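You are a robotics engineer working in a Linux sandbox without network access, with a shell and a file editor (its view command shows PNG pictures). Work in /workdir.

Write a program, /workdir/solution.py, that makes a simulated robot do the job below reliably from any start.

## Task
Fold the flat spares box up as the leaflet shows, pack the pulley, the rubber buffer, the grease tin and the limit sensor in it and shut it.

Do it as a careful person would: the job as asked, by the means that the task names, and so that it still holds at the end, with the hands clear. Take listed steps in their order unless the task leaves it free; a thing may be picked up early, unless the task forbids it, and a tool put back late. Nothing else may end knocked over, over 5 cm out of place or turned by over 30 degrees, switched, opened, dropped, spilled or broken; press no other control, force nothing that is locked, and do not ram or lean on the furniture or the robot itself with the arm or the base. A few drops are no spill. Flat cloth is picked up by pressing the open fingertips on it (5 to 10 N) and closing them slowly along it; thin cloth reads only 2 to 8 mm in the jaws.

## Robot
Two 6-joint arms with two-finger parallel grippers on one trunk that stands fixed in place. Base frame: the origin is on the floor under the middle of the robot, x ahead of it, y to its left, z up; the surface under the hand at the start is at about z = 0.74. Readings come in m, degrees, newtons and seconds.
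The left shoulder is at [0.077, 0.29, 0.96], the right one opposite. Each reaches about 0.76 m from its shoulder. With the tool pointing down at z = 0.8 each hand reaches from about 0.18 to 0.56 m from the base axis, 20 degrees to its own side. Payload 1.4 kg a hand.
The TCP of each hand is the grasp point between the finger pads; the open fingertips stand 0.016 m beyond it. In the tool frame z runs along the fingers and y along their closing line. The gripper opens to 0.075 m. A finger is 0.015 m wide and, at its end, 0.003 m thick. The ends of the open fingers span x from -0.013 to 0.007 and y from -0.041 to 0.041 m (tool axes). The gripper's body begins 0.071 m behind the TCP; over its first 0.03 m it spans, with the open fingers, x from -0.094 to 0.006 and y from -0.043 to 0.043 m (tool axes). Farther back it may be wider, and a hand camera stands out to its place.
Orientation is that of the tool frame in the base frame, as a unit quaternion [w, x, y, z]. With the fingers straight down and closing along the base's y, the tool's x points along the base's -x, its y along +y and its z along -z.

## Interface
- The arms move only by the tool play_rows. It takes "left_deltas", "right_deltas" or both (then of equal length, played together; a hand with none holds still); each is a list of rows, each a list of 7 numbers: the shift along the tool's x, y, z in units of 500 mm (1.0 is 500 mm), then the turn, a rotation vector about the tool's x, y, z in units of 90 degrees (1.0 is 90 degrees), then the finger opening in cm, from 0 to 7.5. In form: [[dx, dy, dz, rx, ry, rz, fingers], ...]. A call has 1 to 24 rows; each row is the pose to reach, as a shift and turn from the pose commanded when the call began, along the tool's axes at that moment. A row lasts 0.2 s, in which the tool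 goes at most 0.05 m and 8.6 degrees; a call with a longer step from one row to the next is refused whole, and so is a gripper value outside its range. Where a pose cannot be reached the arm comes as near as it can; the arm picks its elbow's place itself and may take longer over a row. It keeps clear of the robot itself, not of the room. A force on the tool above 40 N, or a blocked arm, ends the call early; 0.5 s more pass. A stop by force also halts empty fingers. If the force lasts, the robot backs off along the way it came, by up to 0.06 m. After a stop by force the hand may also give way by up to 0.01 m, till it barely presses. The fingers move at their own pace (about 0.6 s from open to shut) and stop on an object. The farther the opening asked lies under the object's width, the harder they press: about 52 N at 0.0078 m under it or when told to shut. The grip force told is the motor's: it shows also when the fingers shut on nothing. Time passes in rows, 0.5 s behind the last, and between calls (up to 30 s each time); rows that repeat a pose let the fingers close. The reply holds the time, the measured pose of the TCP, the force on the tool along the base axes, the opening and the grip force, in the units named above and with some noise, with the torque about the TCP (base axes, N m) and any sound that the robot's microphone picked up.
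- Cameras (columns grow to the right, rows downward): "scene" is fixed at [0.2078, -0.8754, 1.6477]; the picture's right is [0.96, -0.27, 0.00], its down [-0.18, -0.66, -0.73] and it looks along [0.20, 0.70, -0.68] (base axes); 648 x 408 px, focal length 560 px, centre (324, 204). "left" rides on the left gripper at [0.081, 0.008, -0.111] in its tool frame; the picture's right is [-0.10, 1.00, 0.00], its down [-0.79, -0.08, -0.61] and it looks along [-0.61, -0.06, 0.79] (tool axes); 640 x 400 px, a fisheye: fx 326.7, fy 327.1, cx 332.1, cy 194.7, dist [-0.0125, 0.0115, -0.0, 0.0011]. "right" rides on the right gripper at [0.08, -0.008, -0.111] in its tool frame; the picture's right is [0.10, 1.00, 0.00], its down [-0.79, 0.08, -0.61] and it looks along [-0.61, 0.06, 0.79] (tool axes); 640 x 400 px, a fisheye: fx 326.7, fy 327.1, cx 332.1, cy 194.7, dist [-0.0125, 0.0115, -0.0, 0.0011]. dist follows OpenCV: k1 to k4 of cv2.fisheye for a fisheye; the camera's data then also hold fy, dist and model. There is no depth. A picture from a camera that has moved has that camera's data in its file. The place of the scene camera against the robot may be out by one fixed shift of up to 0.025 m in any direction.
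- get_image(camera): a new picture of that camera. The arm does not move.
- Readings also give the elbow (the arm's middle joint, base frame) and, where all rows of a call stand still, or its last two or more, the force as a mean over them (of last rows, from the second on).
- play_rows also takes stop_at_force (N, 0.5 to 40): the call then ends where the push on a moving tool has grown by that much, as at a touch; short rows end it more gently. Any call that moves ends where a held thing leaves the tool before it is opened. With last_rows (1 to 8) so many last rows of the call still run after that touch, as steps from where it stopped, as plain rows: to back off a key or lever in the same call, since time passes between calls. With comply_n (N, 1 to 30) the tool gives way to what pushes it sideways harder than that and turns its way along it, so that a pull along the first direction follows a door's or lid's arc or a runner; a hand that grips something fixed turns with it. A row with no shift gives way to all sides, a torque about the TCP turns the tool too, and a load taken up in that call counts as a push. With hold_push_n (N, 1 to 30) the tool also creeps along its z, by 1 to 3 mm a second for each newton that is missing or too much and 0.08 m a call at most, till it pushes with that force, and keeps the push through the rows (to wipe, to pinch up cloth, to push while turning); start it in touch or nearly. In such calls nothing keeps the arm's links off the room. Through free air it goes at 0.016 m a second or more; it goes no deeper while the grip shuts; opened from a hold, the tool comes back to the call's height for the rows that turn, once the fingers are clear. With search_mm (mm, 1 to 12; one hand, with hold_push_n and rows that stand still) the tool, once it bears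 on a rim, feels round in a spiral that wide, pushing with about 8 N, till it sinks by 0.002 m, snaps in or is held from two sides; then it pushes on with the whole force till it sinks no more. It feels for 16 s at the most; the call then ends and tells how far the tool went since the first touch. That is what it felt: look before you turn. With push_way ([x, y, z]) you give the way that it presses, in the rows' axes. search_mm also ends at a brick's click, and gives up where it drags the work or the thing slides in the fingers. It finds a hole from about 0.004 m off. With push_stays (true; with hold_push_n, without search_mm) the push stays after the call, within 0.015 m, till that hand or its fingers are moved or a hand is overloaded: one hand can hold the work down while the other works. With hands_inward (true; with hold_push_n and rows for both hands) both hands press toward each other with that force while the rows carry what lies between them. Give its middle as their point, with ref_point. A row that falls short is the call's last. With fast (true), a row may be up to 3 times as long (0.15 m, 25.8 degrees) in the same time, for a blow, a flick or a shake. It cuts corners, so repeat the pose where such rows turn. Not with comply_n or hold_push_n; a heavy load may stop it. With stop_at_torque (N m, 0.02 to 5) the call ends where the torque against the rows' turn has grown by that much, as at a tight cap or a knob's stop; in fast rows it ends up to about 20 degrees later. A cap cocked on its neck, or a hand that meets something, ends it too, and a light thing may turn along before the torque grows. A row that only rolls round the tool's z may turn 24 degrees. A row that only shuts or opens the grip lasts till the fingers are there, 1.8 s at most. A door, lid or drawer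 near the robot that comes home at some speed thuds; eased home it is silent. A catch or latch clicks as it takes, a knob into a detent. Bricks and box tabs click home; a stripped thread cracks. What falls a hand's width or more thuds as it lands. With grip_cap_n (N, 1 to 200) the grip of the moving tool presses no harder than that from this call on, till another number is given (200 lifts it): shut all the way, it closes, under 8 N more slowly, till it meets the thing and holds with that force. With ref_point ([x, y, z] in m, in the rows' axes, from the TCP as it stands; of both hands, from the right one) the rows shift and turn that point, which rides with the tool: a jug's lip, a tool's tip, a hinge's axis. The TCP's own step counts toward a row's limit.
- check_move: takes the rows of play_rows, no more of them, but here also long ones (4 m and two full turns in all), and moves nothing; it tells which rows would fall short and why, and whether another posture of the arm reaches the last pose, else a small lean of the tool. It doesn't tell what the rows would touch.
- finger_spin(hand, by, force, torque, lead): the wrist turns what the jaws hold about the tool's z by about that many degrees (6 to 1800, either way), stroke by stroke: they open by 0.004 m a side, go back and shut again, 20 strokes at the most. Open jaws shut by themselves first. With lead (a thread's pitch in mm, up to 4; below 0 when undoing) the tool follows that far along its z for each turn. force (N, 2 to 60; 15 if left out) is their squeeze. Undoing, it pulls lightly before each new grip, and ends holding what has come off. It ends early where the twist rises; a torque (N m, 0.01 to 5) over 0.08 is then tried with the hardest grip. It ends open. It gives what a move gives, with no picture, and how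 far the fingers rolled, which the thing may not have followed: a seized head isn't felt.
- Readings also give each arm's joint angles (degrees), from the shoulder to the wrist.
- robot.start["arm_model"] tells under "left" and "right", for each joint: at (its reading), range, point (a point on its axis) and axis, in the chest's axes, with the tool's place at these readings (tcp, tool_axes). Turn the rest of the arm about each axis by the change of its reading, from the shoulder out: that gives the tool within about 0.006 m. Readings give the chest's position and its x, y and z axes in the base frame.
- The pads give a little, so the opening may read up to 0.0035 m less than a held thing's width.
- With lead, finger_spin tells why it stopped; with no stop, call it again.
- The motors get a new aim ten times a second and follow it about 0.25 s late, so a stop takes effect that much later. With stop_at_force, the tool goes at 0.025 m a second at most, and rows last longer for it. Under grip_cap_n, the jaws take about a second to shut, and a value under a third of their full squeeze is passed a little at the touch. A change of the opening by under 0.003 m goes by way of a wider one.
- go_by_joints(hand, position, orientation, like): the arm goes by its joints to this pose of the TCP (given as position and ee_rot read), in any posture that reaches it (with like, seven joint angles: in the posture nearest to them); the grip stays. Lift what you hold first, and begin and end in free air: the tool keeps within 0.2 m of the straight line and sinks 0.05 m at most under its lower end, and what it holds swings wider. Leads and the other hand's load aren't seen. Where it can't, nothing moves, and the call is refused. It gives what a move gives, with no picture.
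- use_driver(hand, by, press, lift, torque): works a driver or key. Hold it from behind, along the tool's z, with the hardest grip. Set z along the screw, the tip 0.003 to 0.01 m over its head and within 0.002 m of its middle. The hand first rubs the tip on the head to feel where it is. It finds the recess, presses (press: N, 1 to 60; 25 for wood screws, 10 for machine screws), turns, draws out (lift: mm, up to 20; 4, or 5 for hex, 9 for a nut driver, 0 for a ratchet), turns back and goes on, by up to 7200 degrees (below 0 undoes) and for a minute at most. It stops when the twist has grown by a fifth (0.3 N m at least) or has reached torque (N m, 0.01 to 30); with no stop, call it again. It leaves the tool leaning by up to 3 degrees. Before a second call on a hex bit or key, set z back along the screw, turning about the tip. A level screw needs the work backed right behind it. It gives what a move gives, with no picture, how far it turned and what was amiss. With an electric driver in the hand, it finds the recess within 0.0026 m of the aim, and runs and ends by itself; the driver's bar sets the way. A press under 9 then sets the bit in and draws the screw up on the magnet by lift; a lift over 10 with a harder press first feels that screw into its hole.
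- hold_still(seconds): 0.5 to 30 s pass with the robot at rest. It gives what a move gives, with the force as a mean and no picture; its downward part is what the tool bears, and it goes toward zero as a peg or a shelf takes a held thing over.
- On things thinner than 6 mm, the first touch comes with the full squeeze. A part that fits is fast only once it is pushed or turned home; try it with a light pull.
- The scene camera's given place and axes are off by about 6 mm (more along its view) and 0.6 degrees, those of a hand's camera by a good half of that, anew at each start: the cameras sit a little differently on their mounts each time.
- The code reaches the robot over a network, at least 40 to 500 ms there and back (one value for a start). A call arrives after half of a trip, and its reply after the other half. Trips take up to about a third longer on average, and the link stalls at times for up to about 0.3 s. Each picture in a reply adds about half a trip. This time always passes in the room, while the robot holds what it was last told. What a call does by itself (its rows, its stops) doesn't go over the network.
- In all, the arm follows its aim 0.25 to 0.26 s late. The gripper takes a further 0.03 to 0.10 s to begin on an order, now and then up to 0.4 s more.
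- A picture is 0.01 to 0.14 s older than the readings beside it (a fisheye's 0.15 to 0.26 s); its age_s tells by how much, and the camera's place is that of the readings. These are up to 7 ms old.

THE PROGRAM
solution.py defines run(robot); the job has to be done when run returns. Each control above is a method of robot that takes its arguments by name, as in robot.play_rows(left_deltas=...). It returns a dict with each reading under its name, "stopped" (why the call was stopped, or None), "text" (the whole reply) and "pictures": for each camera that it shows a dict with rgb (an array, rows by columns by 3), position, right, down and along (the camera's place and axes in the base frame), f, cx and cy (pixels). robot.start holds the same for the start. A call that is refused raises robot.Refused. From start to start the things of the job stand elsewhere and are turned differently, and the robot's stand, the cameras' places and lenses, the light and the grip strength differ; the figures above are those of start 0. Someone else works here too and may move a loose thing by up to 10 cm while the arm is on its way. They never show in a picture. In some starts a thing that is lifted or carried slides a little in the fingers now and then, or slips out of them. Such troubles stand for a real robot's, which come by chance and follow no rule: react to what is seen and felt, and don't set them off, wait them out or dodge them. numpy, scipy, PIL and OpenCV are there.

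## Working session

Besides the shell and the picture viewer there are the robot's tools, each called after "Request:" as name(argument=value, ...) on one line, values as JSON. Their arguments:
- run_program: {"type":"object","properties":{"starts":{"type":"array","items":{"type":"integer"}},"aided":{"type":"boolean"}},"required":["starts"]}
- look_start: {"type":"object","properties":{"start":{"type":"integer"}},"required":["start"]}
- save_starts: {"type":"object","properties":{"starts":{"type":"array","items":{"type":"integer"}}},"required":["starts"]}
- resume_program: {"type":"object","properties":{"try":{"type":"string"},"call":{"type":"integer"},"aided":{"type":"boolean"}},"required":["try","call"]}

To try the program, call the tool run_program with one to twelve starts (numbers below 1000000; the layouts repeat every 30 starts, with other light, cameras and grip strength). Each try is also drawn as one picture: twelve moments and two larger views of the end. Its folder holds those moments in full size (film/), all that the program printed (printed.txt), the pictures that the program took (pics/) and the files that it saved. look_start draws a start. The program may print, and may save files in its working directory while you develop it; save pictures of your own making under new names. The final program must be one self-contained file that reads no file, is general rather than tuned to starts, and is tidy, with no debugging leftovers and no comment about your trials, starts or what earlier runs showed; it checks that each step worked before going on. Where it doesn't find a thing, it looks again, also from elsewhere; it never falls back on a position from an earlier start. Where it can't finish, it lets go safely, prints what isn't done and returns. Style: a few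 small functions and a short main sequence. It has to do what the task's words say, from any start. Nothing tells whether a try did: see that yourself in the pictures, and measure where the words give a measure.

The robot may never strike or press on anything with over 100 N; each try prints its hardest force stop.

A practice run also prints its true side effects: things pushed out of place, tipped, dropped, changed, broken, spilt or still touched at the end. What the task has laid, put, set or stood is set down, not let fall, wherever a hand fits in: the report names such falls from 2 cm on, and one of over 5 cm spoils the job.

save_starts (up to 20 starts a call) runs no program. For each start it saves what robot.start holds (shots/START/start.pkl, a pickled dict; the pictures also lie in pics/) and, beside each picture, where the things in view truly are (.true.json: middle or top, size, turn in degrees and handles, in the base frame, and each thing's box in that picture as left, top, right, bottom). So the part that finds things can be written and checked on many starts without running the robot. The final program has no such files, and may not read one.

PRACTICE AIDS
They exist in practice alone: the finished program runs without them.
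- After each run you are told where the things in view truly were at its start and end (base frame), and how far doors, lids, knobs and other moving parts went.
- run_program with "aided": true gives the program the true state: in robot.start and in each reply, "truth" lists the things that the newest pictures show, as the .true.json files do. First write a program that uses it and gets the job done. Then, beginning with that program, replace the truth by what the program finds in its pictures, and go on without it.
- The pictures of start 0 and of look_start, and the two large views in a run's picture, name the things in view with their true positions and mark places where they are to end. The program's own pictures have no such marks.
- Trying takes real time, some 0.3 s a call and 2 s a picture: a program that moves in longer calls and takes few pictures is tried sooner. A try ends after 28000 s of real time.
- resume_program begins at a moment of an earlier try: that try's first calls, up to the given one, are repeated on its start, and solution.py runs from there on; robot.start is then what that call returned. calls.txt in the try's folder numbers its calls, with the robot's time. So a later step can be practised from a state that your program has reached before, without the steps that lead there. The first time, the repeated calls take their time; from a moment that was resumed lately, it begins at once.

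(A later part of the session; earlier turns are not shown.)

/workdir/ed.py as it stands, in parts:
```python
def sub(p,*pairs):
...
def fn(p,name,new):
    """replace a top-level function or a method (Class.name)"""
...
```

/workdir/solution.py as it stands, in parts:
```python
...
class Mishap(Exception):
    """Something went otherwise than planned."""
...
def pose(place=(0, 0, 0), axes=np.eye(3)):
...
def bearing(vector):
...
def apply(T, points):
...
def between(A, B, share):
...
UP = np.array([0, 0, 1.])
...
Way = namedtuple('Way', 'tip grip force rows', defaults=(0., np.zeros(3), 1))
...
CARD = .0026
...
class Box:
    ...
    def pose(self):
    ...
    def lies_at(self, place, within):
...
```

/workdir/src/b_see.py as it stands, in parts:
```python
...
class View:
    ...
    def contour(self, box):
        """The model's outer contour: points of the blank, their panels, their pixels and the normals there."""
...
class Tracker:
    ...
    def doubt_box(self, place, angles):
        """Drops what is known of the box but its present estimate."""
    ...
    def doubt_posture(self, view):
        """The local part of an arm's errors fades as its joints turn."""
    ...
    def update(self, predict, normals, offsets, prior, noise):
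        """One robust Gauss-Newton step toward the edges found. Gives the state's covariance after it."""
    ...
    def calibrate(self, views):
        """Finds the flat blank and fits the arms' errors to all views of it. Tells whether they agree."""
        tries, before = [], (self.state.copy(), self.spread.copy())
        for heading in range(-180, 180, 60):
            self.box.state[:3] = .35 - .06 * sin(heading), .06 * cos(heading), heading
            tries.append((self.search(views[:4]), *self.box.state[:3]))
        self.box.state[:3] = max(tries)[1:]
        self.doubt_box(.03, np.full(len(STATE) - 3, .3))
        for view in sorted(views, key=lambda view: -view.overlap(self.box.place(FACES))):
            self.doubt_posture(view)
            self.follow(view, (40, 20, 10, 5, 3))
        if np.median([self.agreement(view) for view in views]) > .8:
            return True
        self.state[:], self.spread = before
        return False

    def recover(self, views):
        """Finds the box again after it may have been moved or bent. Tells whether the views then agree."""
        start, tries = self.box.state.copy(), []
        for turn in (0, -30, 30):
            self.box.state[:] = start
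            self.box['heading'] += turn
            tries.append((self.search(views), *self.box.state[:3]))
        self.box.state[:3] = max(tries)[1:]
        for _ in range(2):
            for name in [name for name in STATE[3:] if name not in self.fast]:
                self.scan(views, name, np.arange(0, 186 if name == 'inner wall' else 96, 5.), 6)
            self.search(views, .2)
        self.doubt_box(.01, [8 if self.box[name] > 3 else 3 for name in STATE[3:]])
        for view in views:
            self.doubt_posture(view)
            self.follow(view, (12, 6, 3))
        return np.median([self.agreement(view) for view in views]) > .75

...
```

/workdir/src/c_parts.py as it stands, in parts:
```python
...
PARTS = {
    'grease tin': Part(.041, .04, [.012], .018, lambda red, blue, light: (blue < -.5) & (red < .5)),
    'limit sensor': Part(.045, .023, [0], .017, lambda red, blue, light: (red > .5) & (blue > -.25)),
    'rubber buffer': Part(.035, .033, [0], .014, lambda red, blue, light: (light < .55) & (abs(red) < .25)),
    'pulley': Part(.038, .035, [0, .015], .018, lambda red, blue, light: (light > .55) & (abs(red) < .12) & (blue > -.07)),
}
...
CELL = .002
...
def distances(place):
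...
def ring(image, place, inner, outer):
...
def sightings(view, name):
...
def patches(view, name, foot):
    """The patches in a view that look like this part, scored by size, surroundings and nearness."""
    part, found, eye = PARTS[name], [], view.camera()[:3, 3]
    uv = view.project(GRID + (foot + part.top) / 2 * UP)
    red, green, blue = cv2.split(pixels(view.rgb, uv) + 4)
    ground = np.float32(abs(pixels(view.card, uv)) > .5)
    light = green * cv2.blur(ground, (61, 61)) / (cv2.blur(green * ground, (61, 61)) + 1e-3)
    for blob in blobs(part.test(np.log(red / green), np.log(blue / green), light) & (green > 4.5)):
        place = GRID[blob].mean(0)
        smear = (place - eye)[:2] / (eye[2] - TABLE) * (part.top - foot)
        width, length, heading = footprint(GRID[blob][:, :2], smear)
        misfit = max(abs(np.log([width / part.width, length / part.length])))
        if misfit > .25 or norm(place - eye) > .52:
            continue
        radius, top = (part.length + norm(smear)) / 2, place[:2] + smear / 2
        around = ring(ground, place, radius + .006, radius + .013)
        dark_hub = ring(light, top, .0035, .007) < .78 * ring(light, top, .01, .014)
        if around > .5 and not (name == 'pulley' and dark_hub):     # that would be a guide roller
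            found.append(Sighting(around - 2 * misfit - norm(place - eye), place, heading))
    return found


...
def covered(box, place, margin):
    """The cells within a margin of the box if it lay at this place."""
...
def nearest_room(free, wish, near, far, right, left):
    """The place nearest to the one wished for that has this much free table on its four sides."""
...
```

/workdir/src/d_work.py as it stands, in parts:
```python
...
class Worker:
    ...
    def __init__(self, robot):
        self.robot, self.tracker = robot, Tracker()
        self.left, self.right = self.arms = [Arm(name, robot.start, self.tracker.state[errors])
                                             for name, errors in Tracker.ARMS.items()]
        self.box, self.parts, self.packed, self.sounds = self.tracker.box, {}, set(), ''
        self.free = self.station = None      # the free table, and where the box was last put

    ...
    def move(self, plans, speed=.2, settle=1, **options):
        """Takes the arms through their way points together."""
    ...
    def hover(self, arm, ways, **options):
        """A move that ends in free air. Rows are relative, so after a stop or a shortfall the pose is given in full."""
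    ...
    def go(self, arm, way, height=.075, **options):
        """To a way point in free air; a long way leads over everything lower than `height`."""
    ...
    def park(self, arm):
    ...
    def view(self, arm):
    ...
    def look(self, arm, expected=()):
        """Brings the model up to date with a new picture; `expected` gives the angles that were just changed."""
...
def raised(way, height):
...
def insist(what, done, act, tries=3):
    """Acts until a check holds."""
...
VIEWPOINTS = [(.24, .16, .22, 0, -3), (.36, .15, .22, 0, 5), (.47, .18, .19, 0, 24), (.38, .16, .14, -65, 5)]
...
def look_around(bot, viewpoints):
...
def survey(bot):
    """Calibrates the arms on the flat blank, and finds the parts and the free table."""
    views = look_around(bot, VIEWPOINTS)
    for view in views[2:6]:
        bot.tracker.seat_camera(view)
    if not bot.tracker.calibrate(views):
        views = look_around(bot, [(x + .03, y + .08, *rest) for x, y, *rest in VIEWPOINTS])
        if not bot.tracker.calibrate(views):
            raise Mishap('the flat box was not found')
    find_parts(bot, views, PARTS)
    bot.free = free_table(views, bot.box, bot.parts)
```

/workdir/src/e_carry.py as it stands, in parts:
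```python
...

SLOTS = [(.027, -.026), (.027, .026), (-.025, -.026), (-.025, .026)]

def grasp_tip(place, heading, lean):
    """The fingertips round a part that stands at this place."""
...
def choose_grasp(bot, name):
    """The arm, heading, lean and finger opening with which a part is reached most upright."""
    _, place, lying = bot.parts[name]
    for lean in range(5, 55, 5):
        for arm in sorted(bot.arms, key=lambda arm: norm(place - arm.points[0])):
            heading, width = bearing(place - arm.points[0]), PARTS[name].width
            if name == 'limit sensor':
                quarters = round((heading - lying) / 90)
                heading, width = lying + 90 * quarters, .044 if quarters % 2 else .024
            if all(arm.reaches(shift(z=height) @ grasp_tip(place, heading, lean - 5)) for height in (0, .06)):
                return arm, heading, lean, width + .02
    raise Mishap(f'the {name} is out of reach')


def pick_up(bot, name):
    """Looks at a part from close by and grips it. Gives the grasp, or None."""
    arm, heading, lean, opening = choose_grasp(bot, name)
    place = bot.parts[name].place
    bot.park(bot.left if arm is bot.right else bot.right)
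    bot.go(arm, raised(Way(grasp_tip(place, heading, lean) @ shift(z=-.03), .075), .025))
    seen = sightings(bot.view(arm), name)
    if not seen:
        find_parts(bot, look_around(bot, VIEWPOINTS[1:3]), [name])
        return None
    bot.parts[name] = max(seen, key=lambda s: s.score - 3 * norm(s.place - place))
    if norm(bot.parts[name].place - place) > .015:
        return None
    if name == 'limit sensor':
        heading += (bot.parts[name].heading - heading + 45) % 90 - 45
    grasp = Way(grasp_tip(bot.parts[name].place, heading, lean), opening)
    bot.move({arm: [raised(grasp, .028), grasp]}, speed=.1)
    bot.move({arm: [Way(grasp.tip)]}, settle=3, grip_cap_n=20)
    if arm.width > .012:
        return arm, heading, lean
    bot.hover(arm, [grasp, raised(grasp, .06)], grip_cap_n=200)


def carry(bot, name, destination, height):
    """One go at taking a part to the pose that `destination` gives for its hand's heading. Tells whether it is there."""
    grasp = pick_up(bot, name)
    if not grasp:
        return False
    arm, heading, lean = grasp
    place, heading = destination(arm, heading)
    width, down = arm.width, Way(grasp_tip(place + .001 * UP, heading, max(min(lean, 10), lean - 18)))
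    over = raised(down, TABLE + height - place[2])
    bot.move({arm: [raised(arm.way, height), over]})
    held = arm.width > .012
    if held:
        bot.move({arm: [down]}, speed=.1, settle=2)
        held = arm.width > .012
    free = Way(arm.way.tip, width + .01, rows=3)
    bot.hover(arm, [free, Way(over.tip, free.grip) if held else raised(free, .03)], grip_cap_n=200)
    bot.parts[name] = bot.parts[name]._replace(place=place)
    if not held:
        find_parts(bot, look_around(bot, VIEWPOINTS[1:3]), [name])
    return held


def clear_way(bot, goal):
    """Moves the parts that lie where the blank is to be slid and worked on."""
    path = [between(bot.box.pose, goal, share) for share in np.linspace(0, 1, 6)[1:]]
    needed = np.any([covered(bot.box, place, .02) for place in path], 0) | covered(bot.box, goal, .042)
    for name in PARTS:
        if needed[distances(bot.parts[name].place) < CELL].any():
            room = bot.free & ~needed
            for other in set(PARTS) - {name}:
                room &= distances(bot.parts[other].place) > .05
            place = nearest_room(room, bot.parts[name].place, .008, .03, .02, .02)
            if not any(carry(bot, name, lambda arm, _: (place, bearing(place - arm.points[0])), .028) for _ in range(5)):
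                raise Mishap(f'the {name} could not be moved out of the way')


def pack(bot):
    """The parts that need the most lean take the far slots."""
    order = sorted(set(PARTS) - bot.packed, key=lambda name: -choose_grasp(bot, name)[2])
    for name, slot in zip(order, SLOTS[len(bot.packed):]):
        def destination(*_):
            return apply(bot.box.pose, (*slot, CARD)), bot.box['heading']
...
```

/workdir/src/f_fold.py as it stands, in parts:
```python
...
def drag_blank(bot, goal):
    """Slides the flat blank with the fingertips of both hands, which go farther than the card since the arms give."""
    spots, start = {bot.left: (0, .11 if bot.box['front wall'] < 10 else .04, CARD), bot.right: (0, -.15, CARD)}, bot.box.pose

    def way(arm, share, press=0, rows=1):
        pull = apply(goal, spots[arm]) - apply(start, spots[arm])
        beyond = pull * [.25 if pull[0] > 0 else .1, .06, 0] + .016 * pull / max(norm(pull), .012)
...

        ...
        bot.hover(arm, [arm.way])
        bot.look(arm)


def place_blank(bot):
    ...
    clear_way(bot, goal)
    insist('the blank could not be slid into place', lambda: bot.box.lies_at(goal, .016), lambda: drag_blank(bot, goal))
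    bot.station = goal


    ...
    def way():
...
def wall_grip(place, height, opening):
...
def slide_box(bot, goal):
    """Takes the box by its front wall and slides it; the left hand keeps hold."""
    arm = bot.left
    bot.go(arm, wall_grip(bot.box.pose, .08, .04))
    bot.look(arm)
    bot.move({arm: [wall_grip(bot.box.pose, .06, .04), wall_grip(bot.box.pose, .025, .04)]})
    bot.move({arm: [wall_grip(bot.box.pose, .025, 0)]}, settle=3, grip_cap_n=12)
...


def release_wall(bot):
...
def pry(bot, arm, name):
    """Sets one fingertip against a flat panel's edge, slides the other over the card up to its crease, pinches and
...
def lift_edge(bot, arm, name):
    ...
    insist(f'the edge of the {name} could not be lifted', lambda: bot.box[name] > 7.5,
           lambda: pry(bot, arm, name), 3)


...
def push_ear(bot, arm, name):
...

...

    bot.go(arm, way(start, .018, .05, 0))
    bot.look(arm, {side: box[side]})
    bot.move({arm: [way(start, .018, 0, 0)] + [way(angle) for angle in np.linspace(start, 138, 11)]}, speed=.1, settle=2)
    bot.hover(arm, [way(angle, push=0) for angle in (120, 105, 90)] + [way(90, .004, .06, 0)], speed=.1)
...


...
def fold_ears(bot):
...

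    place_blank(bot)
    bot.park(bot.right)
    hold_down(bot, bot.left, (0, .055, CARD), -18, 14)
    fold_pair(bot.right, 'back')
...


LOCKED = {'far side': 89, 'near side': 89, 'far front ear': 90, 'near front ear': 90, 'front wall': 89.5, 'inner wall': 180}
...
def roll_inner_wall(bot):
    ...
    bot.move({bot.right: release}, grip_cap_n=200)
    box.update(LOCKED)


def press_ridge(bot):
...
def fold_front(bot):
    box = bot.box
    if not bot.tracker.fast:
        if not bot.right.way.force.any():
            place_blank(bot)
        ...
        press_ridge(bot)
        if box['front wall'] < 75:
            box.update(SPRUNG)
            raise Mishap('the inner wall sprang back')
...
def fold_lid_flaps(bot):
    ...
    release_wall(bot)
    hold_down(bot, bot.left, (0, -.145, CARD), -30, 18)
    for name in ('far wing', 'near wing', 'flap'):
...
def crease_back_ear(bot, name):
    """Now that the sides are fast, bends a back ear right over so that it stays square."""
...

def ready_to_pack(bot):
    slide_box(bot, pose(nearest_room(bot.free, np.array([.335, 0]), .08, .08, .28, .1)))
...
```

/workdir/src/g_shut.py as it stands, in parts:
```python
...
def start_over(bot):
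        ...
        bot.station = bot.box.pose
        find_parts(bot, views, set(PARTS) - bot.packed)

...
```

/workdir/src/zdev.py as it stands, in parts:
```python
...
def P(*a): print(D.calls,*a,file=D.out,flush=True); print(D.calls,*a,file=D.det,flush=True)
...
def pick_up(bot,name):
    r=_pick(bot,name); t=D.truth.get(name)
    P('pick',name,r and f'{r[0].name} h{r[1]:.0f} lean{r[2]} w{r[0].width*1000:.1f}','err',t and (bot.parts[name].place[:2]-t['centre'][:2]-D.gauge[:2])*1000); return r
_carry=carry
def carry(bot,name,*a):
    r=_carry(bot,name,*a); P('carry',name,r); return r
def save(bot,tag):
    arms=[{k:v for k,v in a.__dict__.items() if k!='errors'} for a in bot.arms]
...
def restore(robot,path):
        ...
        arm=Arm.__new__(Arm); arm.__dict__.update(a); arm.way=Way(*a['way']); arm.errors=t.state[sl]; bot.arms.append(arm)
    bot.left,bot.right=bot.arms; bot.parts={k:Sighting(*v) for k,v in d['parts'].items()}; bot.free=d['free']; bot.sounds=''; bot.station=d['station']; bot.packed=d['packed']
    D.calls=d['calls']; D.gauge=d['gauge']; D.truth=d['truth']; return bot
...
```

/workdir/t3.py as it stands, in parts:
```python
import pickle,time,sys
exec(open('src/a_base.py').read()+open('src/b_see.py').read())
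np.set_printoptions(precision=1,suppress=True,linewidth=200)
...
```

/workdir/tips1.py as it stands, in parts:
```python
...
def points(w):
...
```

```bash
cd /workdir; cat > /tmp/e.py <<'E'
from ed import *
sub('c_parts.py',"""        radius, top = (part.length + norm(smear)) / 2, place[:2] + smear / 2
        around = ring(ground, place, radius + .006, radius + .013)
        dark_hub = ring(light, top, .0035, .007) < .78 * ring(light, top, .01, .014)
        if around > .5 and not (name == 'pulley' and dark_hub):     # that would be a guide roller
""","""        around = ground[abs(distances(place) - (part.length + norm(smear)) / 2 - .0095) < .0035].mean()
        hub = cv2.blur(light, (5, 5))[distances(place[:2] + smear / 2) < .009].min() / np.percentile(light[blob], 75)
        if around > .5 and (name != 'pulley' or hub > .61):     # guide rollers have a dark hub
""")
fn('c_parts.py','ring','')
sub('b_see.py',"np.arange(0, 186 if name == 'inner wall' else 96, 5.)","np.arange(0, 121 if name == 'inner wall' else 96, 5.)",
'''        self.doubt_posture(view)
        self.doubt_box(.004,''','''        if len(view.contour(self.box)[0]) < 20:
            return True
        self.doubt_posture(view)
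        self.doubt_box(.004,''')
sub('d_work.py',"self.tracker.box, {}, set(), ''","self.tracker.box, {}, {}, ''")
fn('d_work.py','find_parts','''
def note_parts(bot, views, names):
    """Notes where these parts are. Gives those that the views don't show."""
    found = {name: [seen for view in views for seen in sightings(view, name)] for name in names}
    bot.parts.update({name: max(seen, key=lambda s: s.score) for name, seen in found.items() if seen})
    return [name for name in names if not found[name]]


def find_parts(bot, names):
    """Looks from more and more places till all these parts are seen."""
    for viewpoint in VIEWPOINTS[1:3] + [(.42, .13, .15, 0, 6), (.44, .3, .15, 0, 10), (.53, .14, .15, 0, 28), (.54, .28, .15, 0, 30)]:
        if names:
            names = note_parts(bot, look_around(bot, [viewpoint]), names)
    if names:
        raise Mishap('not found: ' + ', '.join(names))
''')
sub('d_work.py',"    find_parts(bot, views, PARTS)\n","    find_parts(bot, note_parts(bot, views, PARTS))\n")
sub('e_carry.py',"""        find_parts(bot, look_around(bot, VIEWPOINTS[1:3]), [name])
        return None""","""        find_parts(bot, [name])
        return None""","SLOTS = [(.027, -.026), (.027, .026), (-.025, -.026), (-.025, .026)]","SLOTS = np.array([(x, y, CARD) for x in (.027, -.025) for y in (-.026, .026)])")
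fn('e_carry.py','carry','''
def carry(bot, name, destination, height):
    """One go at taking a part to the place and heading that `destination` gives for the arm that holds it."""
    grasp = pick_up(bot, name)
    if not grasp:
        return
    arm, lean = grasp
    source, width = arm.way, arm.width

    def goal():
        place, heading = destination(arm)
        return Way(grasp_tip(place + .001 * UP, heading, max(min(lean, 10), lean - 18)))

    try:
        bot.move({arm: [raised(source, height), raised(goal(), height)]})
        bot.look(arm)
    except Mishap:
        bot.move({arm: [raised(source, height), source]}, speed=.1)
        raise
    if arm.width > .012:
        bot.move({arm: [raised(goal(), height - .01), goal()]}, speed=.1, settle=2)
    held, free = arm.width > .012, Way(arm.way.tip, width + .01, rows=3)
    bot.hover(arm, [free, Way(raised(goal(), height + .005).tip, free.grip)], grip_cap_n=200)
    bot.parts[name] = bot.parts[name]._replace(place=destination(arm)[0])
    if not held:
        find_parts(bot, [name])
''')
sub('e_carry.py',"        return arm, heading, lean\n    bot.hover","        return arm, lean\n    bot.hover","Gives the grasp, or None.","Gives the arm and its lean, or None.")
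fn('e_carry.py','clear_way','''
def clear_way(bot, goal):
    """Moves the parts that lie where the box is to be slid and worked on."""
    path = [between(bot.box.pose, goal, share) for share in np.linspace(0, 1, 6)[1:]]
    needed = np.any([covered(bot.box, place, .02) for place in path], 0) | covered(bot.box, goal, .042)

    def aside(name):
        return not needed[distances(bot.parts[name].place) < CELL].any()

    def move_aside(name):
        room = bot.free & ~needed
        for other in PARTS.keys() - {name}:
            room &= distances(bot.parts[other].place) > .05
        place = nearest_room(room, bot.parts[name].place, .008, .03, .02, .02)
        carry(bot, name, lambda arm: (place, bearing(place - arm.points[0])), .028)

    for name in loose_parts(bot):
        insist(f'the {name} could not be moved out of the way', lambda: aside(name), lambda: move_aside(name), 5)
''')
fn('e_carry.py','pack','')
sub('d_work.py',"def note_parts(",'''def loose_parts(bot):
    return [name for name in PARTS if name not in bot.packed]


def note_parts(''')
sub('f_fold.py',"(0, .11 if bot.box['front wall'] < 10 else .04, CARD)","(0, .11 if bot.box['front wall'] < 10 else .01, CARD)",
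"""    insist('the blank could not be slid into place', lambda: bot.box.lies_at(goal, .016), lambda: drag_blank(bot, goal))
    bot.station = goal
""","""    within = .016 if bot.box['near side'] < 40 else .03
    insist('the blank could not be slid into place', lambda: bot.box.lies_at(goal, within), lambda: drag_blank(bot, goal))
    bot.station = bot.box.pose
""","""    arm = bot.left
    bot.go(arm, wall_grip(bot.box.pose, .08, .04))""","""    arm = bot.left
    clear_way(bot, goal)
    bot.park(bot.right)
    bot.go(arm, wall_grip(bot.box.pose, .08, .04))""",
"    bot.look(arm, {side: box[side]})\n","    bot.look(arm)\n",
"lambda: pry(bot, arm, name), 3)","lambda: pry(bot, arm, name), 6)",
"(0, -.145, CARD), -30, 18","(0, -.15, CARD), -33, 18",
"    if not bot.tracker.fast:\n","    if box['front wall'] < 75:\n",
"""        box.update(LOCKED)
        bot.tracker.fast = set(LOCKED)
""","""    box.update(LOCKED)
    bot.tracker.fast = set(LOCKED)
""")
fn('f_fold.py','ready_to_pack','''
def packing_place(bot):
    return pose(nearest_room(bot.free, np.array([.335, 0]), .08, .08, .28, .1))


def square_back_ears(bot):
    slide_box(bot, packing_place(bot))
    for name in ('far back ear', 'near back ear'):
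        insist(f'the {name} is not square', lambda: bot.box[name] > 81, lambda: crease_back_ear(bot, name))
    bot.park(bot.right)
    release_wall(bot)


def centre_box(bot):
    if not bot.box.lies_at(packing_place(bot), .02):
        slide_box(bot, packing_place(bot))
        release_wall(bot)


def pack(bot):
    """The parts that need the most lean take the far slots."""
    def in_box(name):
        return apply(inv(bot.box.pose), bot.parts[name].place)

    def free_slot(_):
        slot = max(SLOTS, key=lambda slot: min([.045] + [norm(slot - taken) for taken in bot.packed.values()]))
        return apply(bot.box.pose, slot), bot.box['heading']

    centre_box(bot)
    for name in sorted(loose_parts(bot), key=lambda name: -choose_grasp(bot, name)[2]):
        insist(f'the {name} is not packed', lambda: abs(in_box(name)[:2]).max() < .065,
               lambda: carry(bot, name, free_slot, .06), 6)
        bot.packed[name] = in_box(name)
''')
sub('g_shut.py',"ready_to_pack","square_back_ears","find_parts(bot, views, set(PARTS) - bot.packed)","note_parts(bot, views, loose_parts(bot))",
"        bot.park(bot.right)\n        hold_down","        centre_box(bot)\n        bot.park(bot.right)\n        hold_down")
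sub('zdev.py',"r and f'{r[0].name} h{r[1]:.0f} lean{r[2]} w","r and f'{r[0].name} lean{r[1]} w","""_carry=carry
def carry(bot,name,*a):
    r=_carry(bot,name,*a); P('carry',name,r); return r
""","","bot.packed=d['packed']","bot.packed=d['packed'] if isinstance(d['packed'],dict) else dict(zip(d['packed'],SLOTS))")
E
python3 /tmp/e.py; ./mk.sh 'def run(robot): D.tries=3; dev(robot)'; python3 -m pyflakes solution.py 2>&1 | head
```

```text
python3.13: No module named pyflakes
```

Request:
run_program(starts=[7,10,11,12], aided=true)

```text
start 7: the program ran to its end; ended at 730 s after 344 calls; force stops 0; side effects: none; picture: runs/085_start7/film.png
truly, at the start (base frame, m): flat spares box middle [0.352, 0.1, 0.741], turned 174.0 degrees; pulley middle [0.607, 0.163, 0.749], turned -166.0 degrees; flat spares box inside top [0.352, 0.099, 0.743], turned 174.0 degrees; rubber buffer middle [0.526, 0.173, 0.749], turned -25.0 degrees; grease tin middle [0.549, -0.06, 0.749], turned 99.0 degrees; limit sensor middle [0.546, -0.153, 0.748], turned -179.0 degrees; flat spares box front wall middle [0.362, 0.2, 0.741], turned to -0.0 degrees (shut 90.0, open 0.0); flat spares box wall top middle [0.365, 0.227, 0.741], turned to -0.0 degrees (shut 90.0, open 0.0); flat spares box inner wall middle [0.367, 0.253, 0.741], turned to 0.0 degrees (shut 90.0, open 0.0); flat spares box left front ear middle [0.457, 0.193, 0.741], turned to -0.0 degrees (shut 90.0, open 0.0); flat spares box right front ear middle [0.268, 0.212, 0.741], turned to -0.0 degrees (shut 90.0, open 0.0); flat spares box left side middle [0.446, 0.091, 0.741], turned to -0.0 degrees (shut 90.0, open 0.0); flat spares box right side middle [0.257, 0.11, 0.741], turned to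 -0.0 degrees (shut 90.0, open 0.0); white guide roller middle [0.375, 0.39, 0.746], turned -90.0 degrees; white guide roller middle [0.45, 0.39, 0.746], turned -90.0 degrees; flat spares box back wall middle [0.342, 0.0, 0.741], turned to -0.0 degrees (shut 90.0, open 0.0)
truly, at the end (base frame, m): flat spares box middle [0.332, -0.003, 0.741], turned -180.0 degrees; flat spares box wall top middle [0.331, 0.07, 0.789], turned to 80.0 degrees (shut 90.0, open 0.0); flat spares box back wall middle [0.332, -0.081, 0.765], turned to 87.6 degrees (shut 90.0, open 0.0); flat spares box right back ear middle [0.287, -0.077, 0.765], turned to 89.8 degrees (shut 90.0, open 0.0); flat spares box front wall middle [0.331, 0.074, 0.765], turned to 89.5 degrees (shut 90.0, open 0.0); white guide roller middle [0.375, 0.39, 0.746], turned -90.0 degrees; flat spares box right front ear middle [0.288, 0.07, 0.765], turned to 89.6 degrees (shut 90.0, open 0.0); flat spares box inner wall middle [0.331, 0.067, 0.766], turned to 99.0 degrees (shut 90.0, open 0.0); orange bridge bar middle [0.3, 0.43, 0.744], turned 0.0 degrees; white guide roller middle [0.45, 0.39, 0.746], turned -90.0 degrees; flat spares box lid middle [0.332, -0.01, 0.785], turned to 95.0 degrees (shut 90.0, open 0.0); flat spares box right lid wing middle [0.265, -0.008, 0.767], turned to 92.2 degrees (shut 90.0, open 0.0); brass spacer middle [0.375, 0.465, 0.746], turned -90.0 degrees; flat spares box right side middle [0.26, -0.004, 0.765], turned to 89.6 degrees (shut 90.0, open 0.0); flat spares box left side middle [0.403, -0.003, 0.765], turned to 89.6 degrees (shut 90.0, open 0.0); steel thumb nut middle [0.52, 0.4, 0.747], turned 90.0 degrees
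truly, parts that move: flat spares box front wall turns from 90 (shut) to 0 (open) degrees: -0 at the start, -0.3 to 91.9 on the way, 89.5 at the end; flat spares box wall top turns from 90 (shut) to 0 (open) degrees: -0 at the start, -0.5 to 86.5 on the way, 80 at the end; flat spares box inner wall turns from 90 (shut) to 0 (open) degrees: 0 at the start, -0.3 to 120.2 on the way, 99 at the end; flat spares box left front ear turns from 90 (shut) to 0 (open) degrees: -0 at the start, -18 to 145.4 on the way, 89.6 at the end; flat spares box right front ear turns from 90 (shut) to 0 (open) degrees: -0 at the start, -21.2 to 135.6 on the way, 89.6 at the end; flat spares box left side turns from 90 (shut) to 0 (open) degrees: -0 at the start, -0 to 143.2 on the way, 89.6 at the end; flat spares box right side turns from 90 (shut) to 0 (open) degrees: -0 at the start, -0 to 144.6 on the way, 89.6 at the end; flat spares box back wall turns from 90 (shut) to 0 (open) degrees: -0 at the start, -1.5 to 90.7 on the way, 87.6 at the end

start 10: the program ran to its end; ended at 694 s after 367 calls; force stops 0; side effects: none; picture: runs/085_start10/film.png
truly, at the start (base frame, m): flat spares box middle [0.342, 0.135, 0.741], turned -168.0 degrees; pulley middle [0.595, 0.299, 0.749], turned -13.0 degrees; flat spares box inside top [0.342, 0.133, 0.743], turned -168.0 degrees; rubber buffer middle [0.538, 0.063, 0.749], turned 164.0 degrees; grease tin middle [0.586, -0.035, 0.749], turned -167.0 degrees; limit sensor middle [0.593, -0.138, 0.748], turned -88.0 degrees; orange t-shirt middle [0.46, -0.608, 0.766], its own corners (two of the hem, then the upper outer ends) [[0.405, -0.631, 0.746], [0.43, -0.584, 0.742], [0.469, -0.642, 0.741],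 [0.458, -0.462, 0.747]], the middle of its top edge [0.499, -0.57, 0.742], 20% lying open; flat spares box front wall middle [0.32, 0.233, 0.741], turned to -0.0 degrees (shut 90.0, open 0.0); flat spares box wall top middle [0.314, 0.259, 0.741], turned to -0.0 degrees (shut 90.0, open 0.0); flat spares box inner wall middle [0.309, 0.285, 0.741], turned to 0.0 degrees (shut 90.0, open 0.0); flat spares box left front ear middle [0.413, 0.255, 0.741], turned to -0.0 degrees (shut 90.0, open 0.0); flat spares box right front ear middle [0.227, 0.214, 0.741], turned to -0.0 degrees (shut 90.0, open 0.0); flat spares box left side middle [0.435, 0.155, 0.741], turned to -0.0 degrees (shut 90.0, open 0.0); flat spares box right side middle [0.249, 0.114, 0.741], turned to -0.0 degrees (shut 90.0, open 0.0); white guide roller middle [0.375, 0.39, 0.746], turned -90.0 degrees; flat spares box back wall middle [0.363, 0.037, 0.741], turned to -0.0 degrees (shut 90.0, open 0.0)
truly, at the end (base frame, m): flat spares box middle [0.327, -0.001, 0.741], turned 178.0 degrees; pulley middle [0.3, 0.027, 0.752], turned -15.0 degrees; flat spares box inside top [0.327, -0.003, 0.743], turned 178.0 degrees; rubber buffer middle [0.299, -0.022, 0.752], turned -171.0 degrees; grease tin middle [0.355, -0.029, 0.752], turned 165.0 degrees; limit sensor middle [0.353, 0.027, 0.751], turned -97.0 degrees; flat spares box lid flap middle [0.321, -0.21, 0.887], turned to 38.6 degrees (shut 90.0, open 0.0); flat spares box lid middle [0.322, -0.167, 0.812], turned to 35.0 degrees (shut 90.0, open 0.0); flat spares box right lid wing middle [0.256, -0.152, 0.825], turned to 90.9 degrees (shut 90.0, open 0.0); flat spares box left lid wing middle [0.389, -0.156, 0.825], turned to 91.6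 degrees (shut 90.0, open 0.0); flat spares box back wall middle [0.324, -0.1, 0.748], turned to 17.1 degrees (shut 90.0, open 0.0); flat spares box wall top middle [0.33, 0.073, 0.789], turned to 84.2 degrees (shut 90.0, open 0.0); flat spares box front wall middle [0.33, 0.076, 0.765], turned to 89.4 degrees (shut 90.0, open 0.0); flat spares box right front ear middle [0.287, 0.074, 0.766], turned to 89.6 degrees (shut 90.0, open 0.0); flat spares box right back ear middle [0.28, -0.073, 0.765], turned to 88.7 degrees (shut 90.0, open 0.0); flat spares box left back ear middle [0.371, -0.076, 0.765], turned to 88.3 degrees (shut 90.0, open 0.0)
truly, parts that move: flat spares box front wall turns from 90 (shut) to 0 (open) degrees: -0 at the start, -0.5 to 91.7 on the way, 89.4 at the end; flat spares box wall top turns from 90 (shut) to 0 (open) degrees: -0 at the start, -0.8 to 88.5 on the way, 84.2 at the end; flat spares box inner wall turns from 90 (shut) to 0 (open) degrees: 0 at the start, -0.3 to 111.2 on the way, 94.9 at the end; flat spares box left front ear turns from 90 (shut) to 0 (open) degrees: -0 at the start, -12.3 to 138.8 on the way, 89.6 at the end; flat spares box right front ear turns from 90 (shut) to 0 (open) degrees: -0 at the start, -16.3 to 135.3 on the way, 89.6 at the end; flat spares box left side turns from 90 (shut) to 0 (open) degrees: -0 at the start, -0 to 140.5 on the way, 89 at the end; flat spares box right side turns from 90 (shut) to 0 (open) degrees: -0 at the start, -0 to 142.4 on the way, 89 at the end; flat spares box back wall turns from 90 (shut) to 0 (open) degrees: -0 at the start, -1.1 to 90.6 on the way, 17.1 at the end

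start 11: the program ran to its end; ended at 558 s after 345 calls; force stops 0; side effects: none; picture: runs/085_start11/film.png
truly, at the start (base frame, m): flat spares box middle [0.448, 0.126, 0.741], turned 150.0 degrees; pulley middle [0.554, -0.018, 0.749], turned -127.0 degrees; flat spares box inside top [0.447, 0.125, 0.743], turned 150.0 degrees; rubber buffer middle [0.618, 0.087, 0.749], turned 171.0 degrees; grease tin middle [0.626, -0.04, 0.749], turned 148.0 degrees; limit sensor middle [0.59, -0.14, 0.748], turned 158.0 degrees; flat spares box right side middle [0.365, 0.174, 0.741], turned to -0.0 degrees (shut 90.0, open 0.0); flat spares box right back ear middle [0.316, 0.087, 0.741], turned to 0.0 degrees (shut 90.0, open 0.0); flat spares box right front ear middle [0.416, 0.263, 0.741], turned to -0.0 degrees (shut 90.0, open 0.0); flat spares box back wall middle [0.398, 0.039, 0.741], turned to -0.0 degrees (shut 90.0, open 0.0); flat spares box front wall middle [0.498, 0.213, 0.741], turned to -0.0 degrees (shut 90.0, open 0.0); flat spares box lid flap middle [0.306, -0.121, 0.741], turned to 0.0 degrees (shut 90.0, open 0.0); flat spares box wall top middle [0.511, 0.237, 0.741], turned to -0.0 degrees (shut 90.0, open 0.0); flat spares box right lid wing middle [0.276, -0.003, 0.741], turned to 0.0 degrees (shut 90.0, open 0.0); white guide roller middle [0.425, 0.34, 0.746], turned -90.0 degrees; flat spares box lid middle [0.351, -0.043, 0.741], turned to 0.0 degrees (shut 90.0, open 0.0)
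truly, at the end (base frame, m): flat spares box middle [0.335, 0.014, 0.741], turned 175.0 degrees; pulley middle [0.299, -0.014, 0.752], turned -164.0 degrees; flat spares box inside top [0.334, 0.012, 0.743], turned 175.0 degrees; rubber buffer middle [0.356, 0.044, 0.752], turned -173.0 degrees; grease tin middle [0.354, -0.017, 0.752], turned 118.0 degrees; limit sensor middle [0.307, 0.038, 0.751], turned 94.0 degrees; flat spares box lid flap middle [0.321, -0.155, 0.907], turned to 45.8 degrees (shut 90.0, open 0.0); flat spares box lid middle [0.323, -0.135, 0.824], turned to 46.6 degrees (shut 90.0, open 0.0); flat spares box left lid wing middle [0.39, -0.125, 0.834], turned to 90.9 degrees (shut 90.0, open 0.0); flat spares box right lid wing middle [0.257, -0.114, 0.834], turned to 90.5 degrees (shut 90.0, open 0.0); flat spares box wall top middle [0.341, 0.087, 0.789], turned to 87.5 degrees (shut 90.0, open 0.0); flat spares box right front ear middle [0.298, 0.09, 0.765], turned to 89.6 degrees (shut 90.0, open 0.0); flat spares box front wall middle [0.341, 0.09, 0.765], turned to 89.4 degrees (shut 90.0, open 0.0); flat spares box inner wall middle [0.34, 0.083, 0.766], turned to 91.6 degrees (shut 90.0, open 0.0); orange bridge bar middle [0.35, 0.38, 0.744], turned 0.0 degrees; flat spares box back wall middle [0.327, -0.085, 0.75], turned to 20.4 degrees (shut 90.0, open 0.0)
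truly, parts that move: flat spares box right side turns from 90 (shut) to 0 (open) degrees: -0 at the start, -0 to 143.3 on the way, 89.1 at the end; flat spares box right back ear turns from 90 (shut) to 0 (open) degrees: 0 at the start, -18.2 to 172 on the way, 88.6 at the end; flat spares box right front ear turns from 90 (shut) to 0 (open) degrees: -0 at the start, -18.2 to 134.9 on the way, 89.6 at the end; flat spares box back wall turns from 90 (shut) to 0 (open) degrees: -0 at the start, -1.3 to 90.6 on the way, 20.4 at the end; flat spares box front wall turns from 90 (shut) to 0 (open) degrees: -0 at the start, -0.4 to 93.1 on the way, 89.4 at the end; flat spares box lid flap turns from 90 (shut) to 0 (open) degrees: 0 at the start, 0 to 112.4 on the way, 45.8 at the end; flat spares box wall top turns from 90 (shut) to 0 (open) degrees: -0 at the start, -0.6 to 92 on the way, 87.5 at the end; flat spares box right lid wing turns from 90 (shut) to 0 (open) degrees: 0 at the start, 0 to 172 on the way, 90.5 at the end

start 12: the program ran to its end; ended at 559 s after 343 calls; force stops 0; side effects: spares box lid is still touched; picture: runs/085_start12/film.png
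truly, at the start (base frame, m): flat spares box middle [0.399, -0.098, 0.741], turned 169.0 degrees; pulley middle [0.556, 0.061, 0.749], turned -19.0 degrees; flat spares box inside top [0.399, -0.099, 0.743], turned 169.0 degrees; rubber buffer middle [0.586, -0.071, 0.749], turned 3.0 degrees; grease tin middle [0.558, -0.332, 0.749], turned -116.0 degrees; limit sensor middle [0.6, -0.149, 0.748], turned 170.0 degrees; flat spares box right front ear middle [0.326, 0.021, 0.741], turned to -0.0 degrees (shut 90.0, open 0.0); flat spares box right side middle [0.306, -0.079, 0.741], turned to -0.0 degrees (shut 90.0, open 0.0); flat spares box wall top middle [0.424, 0.027, 0.741], turned to -0.0 degrees (shut 90.0, open 0.0); flat spares box inner wall middle [0.429, 0.053, 0.741], turned to 0.0 degrees (shut 90.0, open 0.0); flat spares box front wall middle [0.419, 0.001, 0.741], turned to -0.0 degrees (shut 90.0, open 0.0); flat spares box right lid wing middle [0.278, -0.276, 0.741], turned to 0.0 degrees (shut 90.0, open 0.0); flat spares box right back ear middle [0.287, -0.177, 0.741], turned to 0.0 degrees (shut 90.0, open 0.0); flat spares box lid middle [0.361, -0.289, 0.741], turned to 0.0 degrees (shut 90.0, open 0.0); flat spares box back wall middle [0.38, -0.196, 0.741], turned to -0.0 degrees (shut 90.0, open 0.0); flat spares box lid flap middle [0.344, -0.378, 0.741], turned to 0.0 degrees (shut 90.0, open 0.0)
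truly, at the end (base frame, m): flat spares box middle [0.336, -0.013, 0.741], turned 175.0 degrees; pulley middle [0.304, -0.039, 0.752], turned 6.0 degrees; flat spares box inside top [0.336, -0.015, 0.743], turned 175.0 degrees; rubber buffer middle [0.354, 0.009, 0.752], turned -23.0 degrees; grease tin middle [0.314, 0.012, 0.752], turned -115.0 degrees; limit sensor middle [0.353, -0.042, 0.751], turned 99.0 degrees; flat spares box lid flap middle [0.319, -0.224, 0.886], turned to 34.4 degrees (shut 90.0, open 0.0); flat spares box lid middle [0.323, -0.179, 0.811], turned to 34.5 degrees (shut 90.0, open 0.0); flat spares box right lid wing middle [0.257, -0.161, 0.825], turned to 90.8 degrees (shut 90.0, open 0.0); flat spares box left lid wing middle [0.39, -0.172, 0.825], turned to 91.1 degrees (shut 90.0, open 0.0); orange bridge bar middle [0.35, 0.28, 0.744], turned 0.0 degrees; white guide roller middle [0.425, 0.24, 0.746], turned -90.0 degrees; brass spacer middle [0.425, 0.315, 0.746], turned -90.0 degrees; flat spares box wall top middle [0.342, 0.06, 0.789], turned to 89.0 degrees (shut 90.0, open 0.0); flat spares box back wall middle [0.328, -0.112, 0.748], turned to 16.9 degrees (shut 90.0, open 0.0); flat spares box front wall middle [0.342, 0.064, 0.765], turned to 89.4 degrees (shut 90.0, open 0.0)
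truly, parts that move: flat spares box right front ear turns from 90 (shut) to 0 (open) degrees: -0 at the start, -19.5 to 135.4 on the way, 89.6 at the end; flat spares box right side turns from 90 (shut) to 0 (open) degrees: -0 at the start, -0 to 143.9 on the way, 89.2 at the end; flat spares box wall top turns from 90 (shut) to 0 (open) degrees: -0 at the start, -0.4 to 92.3 on the way, 89 at the end; flat spares box inner wall turns from 90 (shut) to 0 (open) degrees: 0 at the start, 0 to 100.6 on the way, 90.1 at the end; flat spares box front wall turns from 90 (shut) to 0 (open) degrees: -0 at the start, -0.4 to 92.5 on the way, 89.4 at the end; flat spares box right lid wing turns from 90 (shut) to 0 (open) degrees: 0 at the start, 0 to 172 on the way, 90.8 at the end; flat spares box right back ear turns from 90 (shut) to 0 (open) degrees: 0 at the start, -19.4 to 172 on the way, 88.9 at the end; flat spares box lid turns from 90 (shut) to 0 (open) degrees: 0 at the start, -0.5 to 87.9 on the way, 34.5 at the end
```

```bash
cd /workdir; ./show.sh 85 'resync|left the tool|push_ear|slide_box|release_wall' | cut -c1-1300
```

```text
== 085_start10
12 == SAVE survey [349 136 13] cpu 4
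36 pry inner=9(-1+13) x3/3/-10 h1.0 g-1 N13; 50 pry FS=11(12) x5/1/-10 h1.0 g-0 N17; 59 sweep FS=80(80); 69 pry NS=11(9) x6/3/-9 h1.0 g0 N17; 78 sweep NS=80(80) NFE=0(-5); 79 == SAVE fold_sides [357 33 -0] cpu 7
108 == SAVE fold_ears [358 35 0] cpu 10
110 raise_front_wall inner=11(-1+13); 114 raise_front_wall front=25(25) inner=45(23+22); 129 press_ridge inner=180(73+99); 137 inspect 0.80 d[-3 -1 0] e[0 -5 -2] front=48(51) inner=180(41+62) FFE=90(80) NS=89(80) NFE=90(79); 137 MISHAP the inner wall sprang back; 150 recover True [0.99, 0.97, 0.94, 0.97, 0.95, 0.93] [-1 -5 -1]; 172 press_ridge ; 181 inspect front=89(90); 183 ! seat_tabs heard: click, click; 184 == SAVE fold_front [359 39 -1] cpu 18
208 pry Fwing=12(11) x3/3/-26 h1.8 g2 N13; 215 sweep Fwing=90(92); 228 pry Nwing=10(10) x4/3/-25 h1.8 g-1 N13; 237 sweep 0.98 d[-12 11 -0]  Nwing=87(91); 247 ! pry right reach 3:  the other arm; short by 0.007 m and 2.0 degrees); 250 pry flap=9(10) x3/3/-3 h1.0 g-3 N13; 256 sweep flap=54(56); 258 == SAVE fold_lid_flaps [350 103 5] cpu 22
266 crease_back_ear ; 269 crease_back_ear 0.97 d[-7 -0 -1] e[-0 -5 -1] FBE=86(92); 271 crease_back_ear Nwing=86(91); 274 crease_back_ear FBE=86(92) NBE=90(91); 277 == SAVE square_back_ears [334 1 0] cpu 23
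282 pick grease tin right lean30 w39.7 err [-1 -2]; 284 carry ; 291 pick limit sensor right lean25 w44.1 err [0 2]; 293 carry ; 300 pick rubber buffer left lean20 w32.8 err [-1 -6]; 302 carry flap=50(55); 309 pick pulley left lean20 w32.5 err [2 -6]; 311 carry flap=49(55); 313 == SAVE pack [336 5 1] cpu 25
319 lift_lid flap=57(55); 324 lift_lid back=13; 330 tuck_flap back=88(90) lid=75(72); 337 tuck_flap back=72(76) lid=60(59) flap=85(30); 337 MISHAP the lid does not stay shut; 350 recover False [0.24, 0.1, 0.08, 0.2, 0.04, 0.0] back=81(17) lid=56(35) flap=91(39) Nwing=0(91) [14 -155 -79]; 350 MISHAP the box was lost from sight; 363 recover False [0.05, 0.25, 0.06, 0.09, 0.1, 0.0] back=82(17) flap=95(39) NBE=83(89) Nwing=0(91) [10 -143 -79]; 363 MISHAP the box was lost from sight; 363 UNFINISHED the box was lost from sight
== 085_start11
12 == SAVE survey [450 124 -31] cpu 4
19 drag_blank 0.98 d[-14 -14 -1] e[-0 -6 0] ; 48 pry inner=9(-1+13) x4/4/-9 h0.2 g-0 N13; 62 pry FS=9(11) x1/1/-8 h1.0 g3 N17; 71 sweep FS=77(79); 82 pry FS=73(79) NS=9(9) x4/4/-6 h1.0 g2 N13; 91 sweep NS=81(81) NFE=1(-6) NBE=-0(-6); 92 == SAVE fold_sides [377 26 -2] cpu 8
121 == SAVE fold_ears [378 27 -2] cpu 10
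123 raise_front_wall inner=10(-0+13); 127 raise_front_wall front=27(27) inner=47(21+24); 144 press_ridge ; 146 ! press_ridge heard: click, click; 153 inspect 0.98 d[-7 -1 -1] e[2 -5 -0] front=90(89); 153 == SAVE fold_front [382 31 -4] cpu 12
174 pry Fwing=1(4) x7/3/-22 h1.0 g1 N17; 183 pry Fwing=14(17) x7/7/-13 h1.0 g3 N13; 190 sweep Fwing=91(92); 202 pry Nwing=4(4) x8/8/-19 h1.0 g2 N9; 211 pry Nwing=14(15) x5/5/-7 h1.0 g2 N13; 218 sweep Nwing=92(91); 228 pry flap=8(10) x5/4/-6 h1.0 g-2 N17; 234 sweep flap=56(56); 236 == SAVE fold_lid_flaps [380 106 1] cpu 17
244 crease_back_ear ; 247 crease_back_ear FBE=83(90); 249 crease_back_ear ; 252 crease_back_ear FBE=83(90) NBE=90(90); 255 == SAVE square_back_ears [333 5 1] cpu 18
260 pick grease tin right lean40 w39.6 err [0 -2]; 262 carry ; 269 pick rubber buffer left lean35 w32.8 err [-5 -9]; 271 carry ; 278 pick pulley right lean30 w32.8 err [-2 -2]; 280 carry ; 287 pick limit sensor right lean25 w44.6 err [-0 -6]; 289 carry ; 291 == SAVE pack [338 5 -1] cpu 20
297 lift_lid flap=57(56); 302 lift_lid back=12; 308 tuck_flap back=86(90) lid=75(70); 315 tuck_flap 0.83 d[-3 1 3] e[3 -4 -1] back=51(76) lid=79(59) flap=84(33) Nwing=85(90); 315 MISHAP the lid does not stay shut; 328 recover False [0.01, 0.15, 0.01, 0.22, 0.33, 0.0] back=52(19) lid=72(46) flap=76(46) Nwing=31(90) [-45 -55 57]; 328 MISHAP the box was lost from sight; 341 recover False [0.01, 0.22, 0.01, 0.25, 0.44, 0.0] back=49(20) lid=73(47) flap=79(46) Nwing=37(90) [-45 -51 57]; 341 MISHAP the box was lost from sight; 341 UNFINISHED the box was lost from sight
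== 085_start12
12 == SAVE survey [401 -86 -9] cpu 4
39 pry inner=-0(-0+0) x3/-12/-46 h-0.6 g-3 N17; 49 pry inner=1(-0+0) x6/-11/-46 h0.2 g-2 N17; 60 pry inner=10(-0+12) x2/-0/-8 h0.2 g-0 N13; 74 pry FS=9(10) x4/2/-4 h1.0 g-1 N17; 81 ! sweep left reach 7:  the other arm; short by 0.021 m and 0.0 degrees); 83 sweep FS=78(78); 94 pry NS=9(9) x6/3/-5 h1.0 g-1 N17; 103 sweep NS=80(80) NFE=1(-7) NBE=-0(-7); 104 == SAVE fold_sides [378 28 -2] cpu 8
133 == SAVE fold_ears [380 28 -2] cpu 11
135 raise_front_wall inner=11(-0+12); 139 raise_front_wall front=22(25) inner=48(21+24); 154 press_ridge inner=180(72+101); 157 ! press_ridge heard: click, click; 162 inspect front=91(89); 162 == SAVE fold_front [383 31 -3] cpu 13
184 pry Fwing=11(12) x5/5/-10 h1.0 g2 N13; 192 sweep Fwing=92(92); 204 pry Nwing=8(10) x7/7/-9 h1.0 g1 N9; 213 sweep 0.99 d[-4 7 0] e[-8 4 1] Nwing=92(91); 223 ! pry right reach 2:  the other arm; short by 0.008 m and 2.0 degrees); 226 pry flap=9(10) x4/4/-4 h1.0 g-2 N13; 232 sweep flap=53(54); 234 == SAVE fold_lid_flaps [378 104 3] cpu 17
242 crease_back_ear ; 245 crease_back_ear FBE=91(90); 247 crease_back_ear ; 250 crease_back_ear NBE=90(90); 253 == SAVE square_back_ears [332 5 0] cpu 18
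258 pick limit sensor right lean35 w45.2 err [10 15]; 260 carry ; 267 pick rubber buffer right lean30 w32.8 err [-0 16]; 269 carry ; 276 pick pulley left lean20 w32.8 err [-7 8]; 278 carry ; 285 pick grease tin right lean15 w40.0 err [11 13]; 287 carry ; 289 == SAVE pack [336 6 -0] cpu 20
295 lift_lid flap=50(54); 300 lift_lid back=11; 306 tuck_flap back=90(90) lid=71(71); 313 tuck_flap 0.80 d[-4 -1 1]  back=55(75) lid=72(59) flap=85(27); 313 MISHAP the lid does not stay shut; 326 recover False [0.42, 0.12, 0.2, 0.07, 0.21, 0.0] back=37(19) lid=58(35) flap=94(34) Nwing=77(91) [-2 -98 6]; 326 MISHAP the box was lost from sight; 339 recover False [0.42, 0.34, 0.25, 0.27, 0.46, 0.0] back=39(19) lid=43(35) flap=93(34) FBE=65(88) Nwing=82(91) [-6 -71 3]; 339 MISHAP the box was lost from sight; 339 UNFINISHED the box was lost from sight
== 085_start7
12 == SAVE survey [358 99 -6] cpu 4
36 pry inner=8(-0+12) x4/4/-6 h1.0 g-1 N13; 50 pry FS=12(13) x5/3/-10 h1.0 g1 N17; 59 sweep FS=81(82) FFE=-0(-8) FBE=-0(-8); 61 lift_edge FBE=-0(-8) NS=1(0); 69 pry FBE=-0(-8) NS=12(10) x5/2/-6 h1.0 g-0 N17; 78 sweep 0.84 d[-24 -7 -1] e[-2 -5 -0] FBE=-0(-8) NS=34(28); 80 lift_edge 0.96 d[-1 -7 1]  FBE=-0(-8) NS=30(28); 89 sweep FBE=-0(-8) NS=81(81) NFE=1(-9) NBE=-0(-9); 90 == SAVE fold_sides [370 28 -10] cpu 8
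93 hold_down FFE=-1(-8) NFE=1(-9); 119 == SAVE fold_ears [369 29 -10] cpu 11
121 raise_front_wall inner=10(-0+12); 125 raise_front_wall front=27(28) inner=50(14+33); 142 press_ridge ; 145 ! press_ridge heard: click, click; 151 inspect front=91(89); 151 == SAVE fold_front [369 34 -13] cpu 13
173 pry Fwing=14(13) x7/6/-9 h1.0 g1 N13; 180 sweep Fwing=90(93); 192 pry Nwing=13(13) x7/7/-8 h1.0 g0 N9; 201 sweep LOST 0.16 d[-0 -0 -0] e[15 9 -9] Nwing=90(24); 201 MISHAP the box is not where it should be; 214 recover True [0.99, 0.99, 0.95, 0.99, 0.93, 0.97] [1 1 0]; 234 sweep Nwing=93(93); 245 ! pry right reach 1:  the other arm; short by 0.005 m and 1.0 degrees); 248 pry flap=9(10) x6/6/-4 h1.0 g3 N9; 254 sweep flap=56(56); 256 == SAVE fold_lid_flaps [354 106 1] cpu 23
264 crease_back_ear NBE=67(72); 267 crease_back_ear FBE=80(92) NBE=67(72); 269 crease_back_ear FBE=80(92) NBE=67(72); 272 crease_back_ear FBE=81(97) NBE=67(72); 274 crease_back_ear NBE=67(72); 277 crease_back_ear FBE=81(97) NBE=90(92); 280 == SAVE square_back_ears [337 2 1] cpu 25
285 pick pulley left lean30 w33.3 err [0 -2]; 287 carry flap=51(56) FBE=82(97); 294 pick grease tin right lean25 w39.8 err [4 2]; 296 carry FBE=84(97); 303 pick limit sensor right lean15 w21.5 err [8 3]; 305 carry FBE=84(97); 312 pick rubber buffer left lean10 w32.7 err [-0 0]; 314 carry flap=49(56); 316 == SAVE pack [338 3 1] cpu 26
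322 lift_lid flap=49(56); 327 lift_lid back=12; 333 tuck_flap back=88(90) lid=73(71) FBE=91(97); 340 tuck_flap back=84(88) lid=93(95) flap=85(85); 340 == SAVE shut [341 -5 1] cpu 28
340 DONE
```

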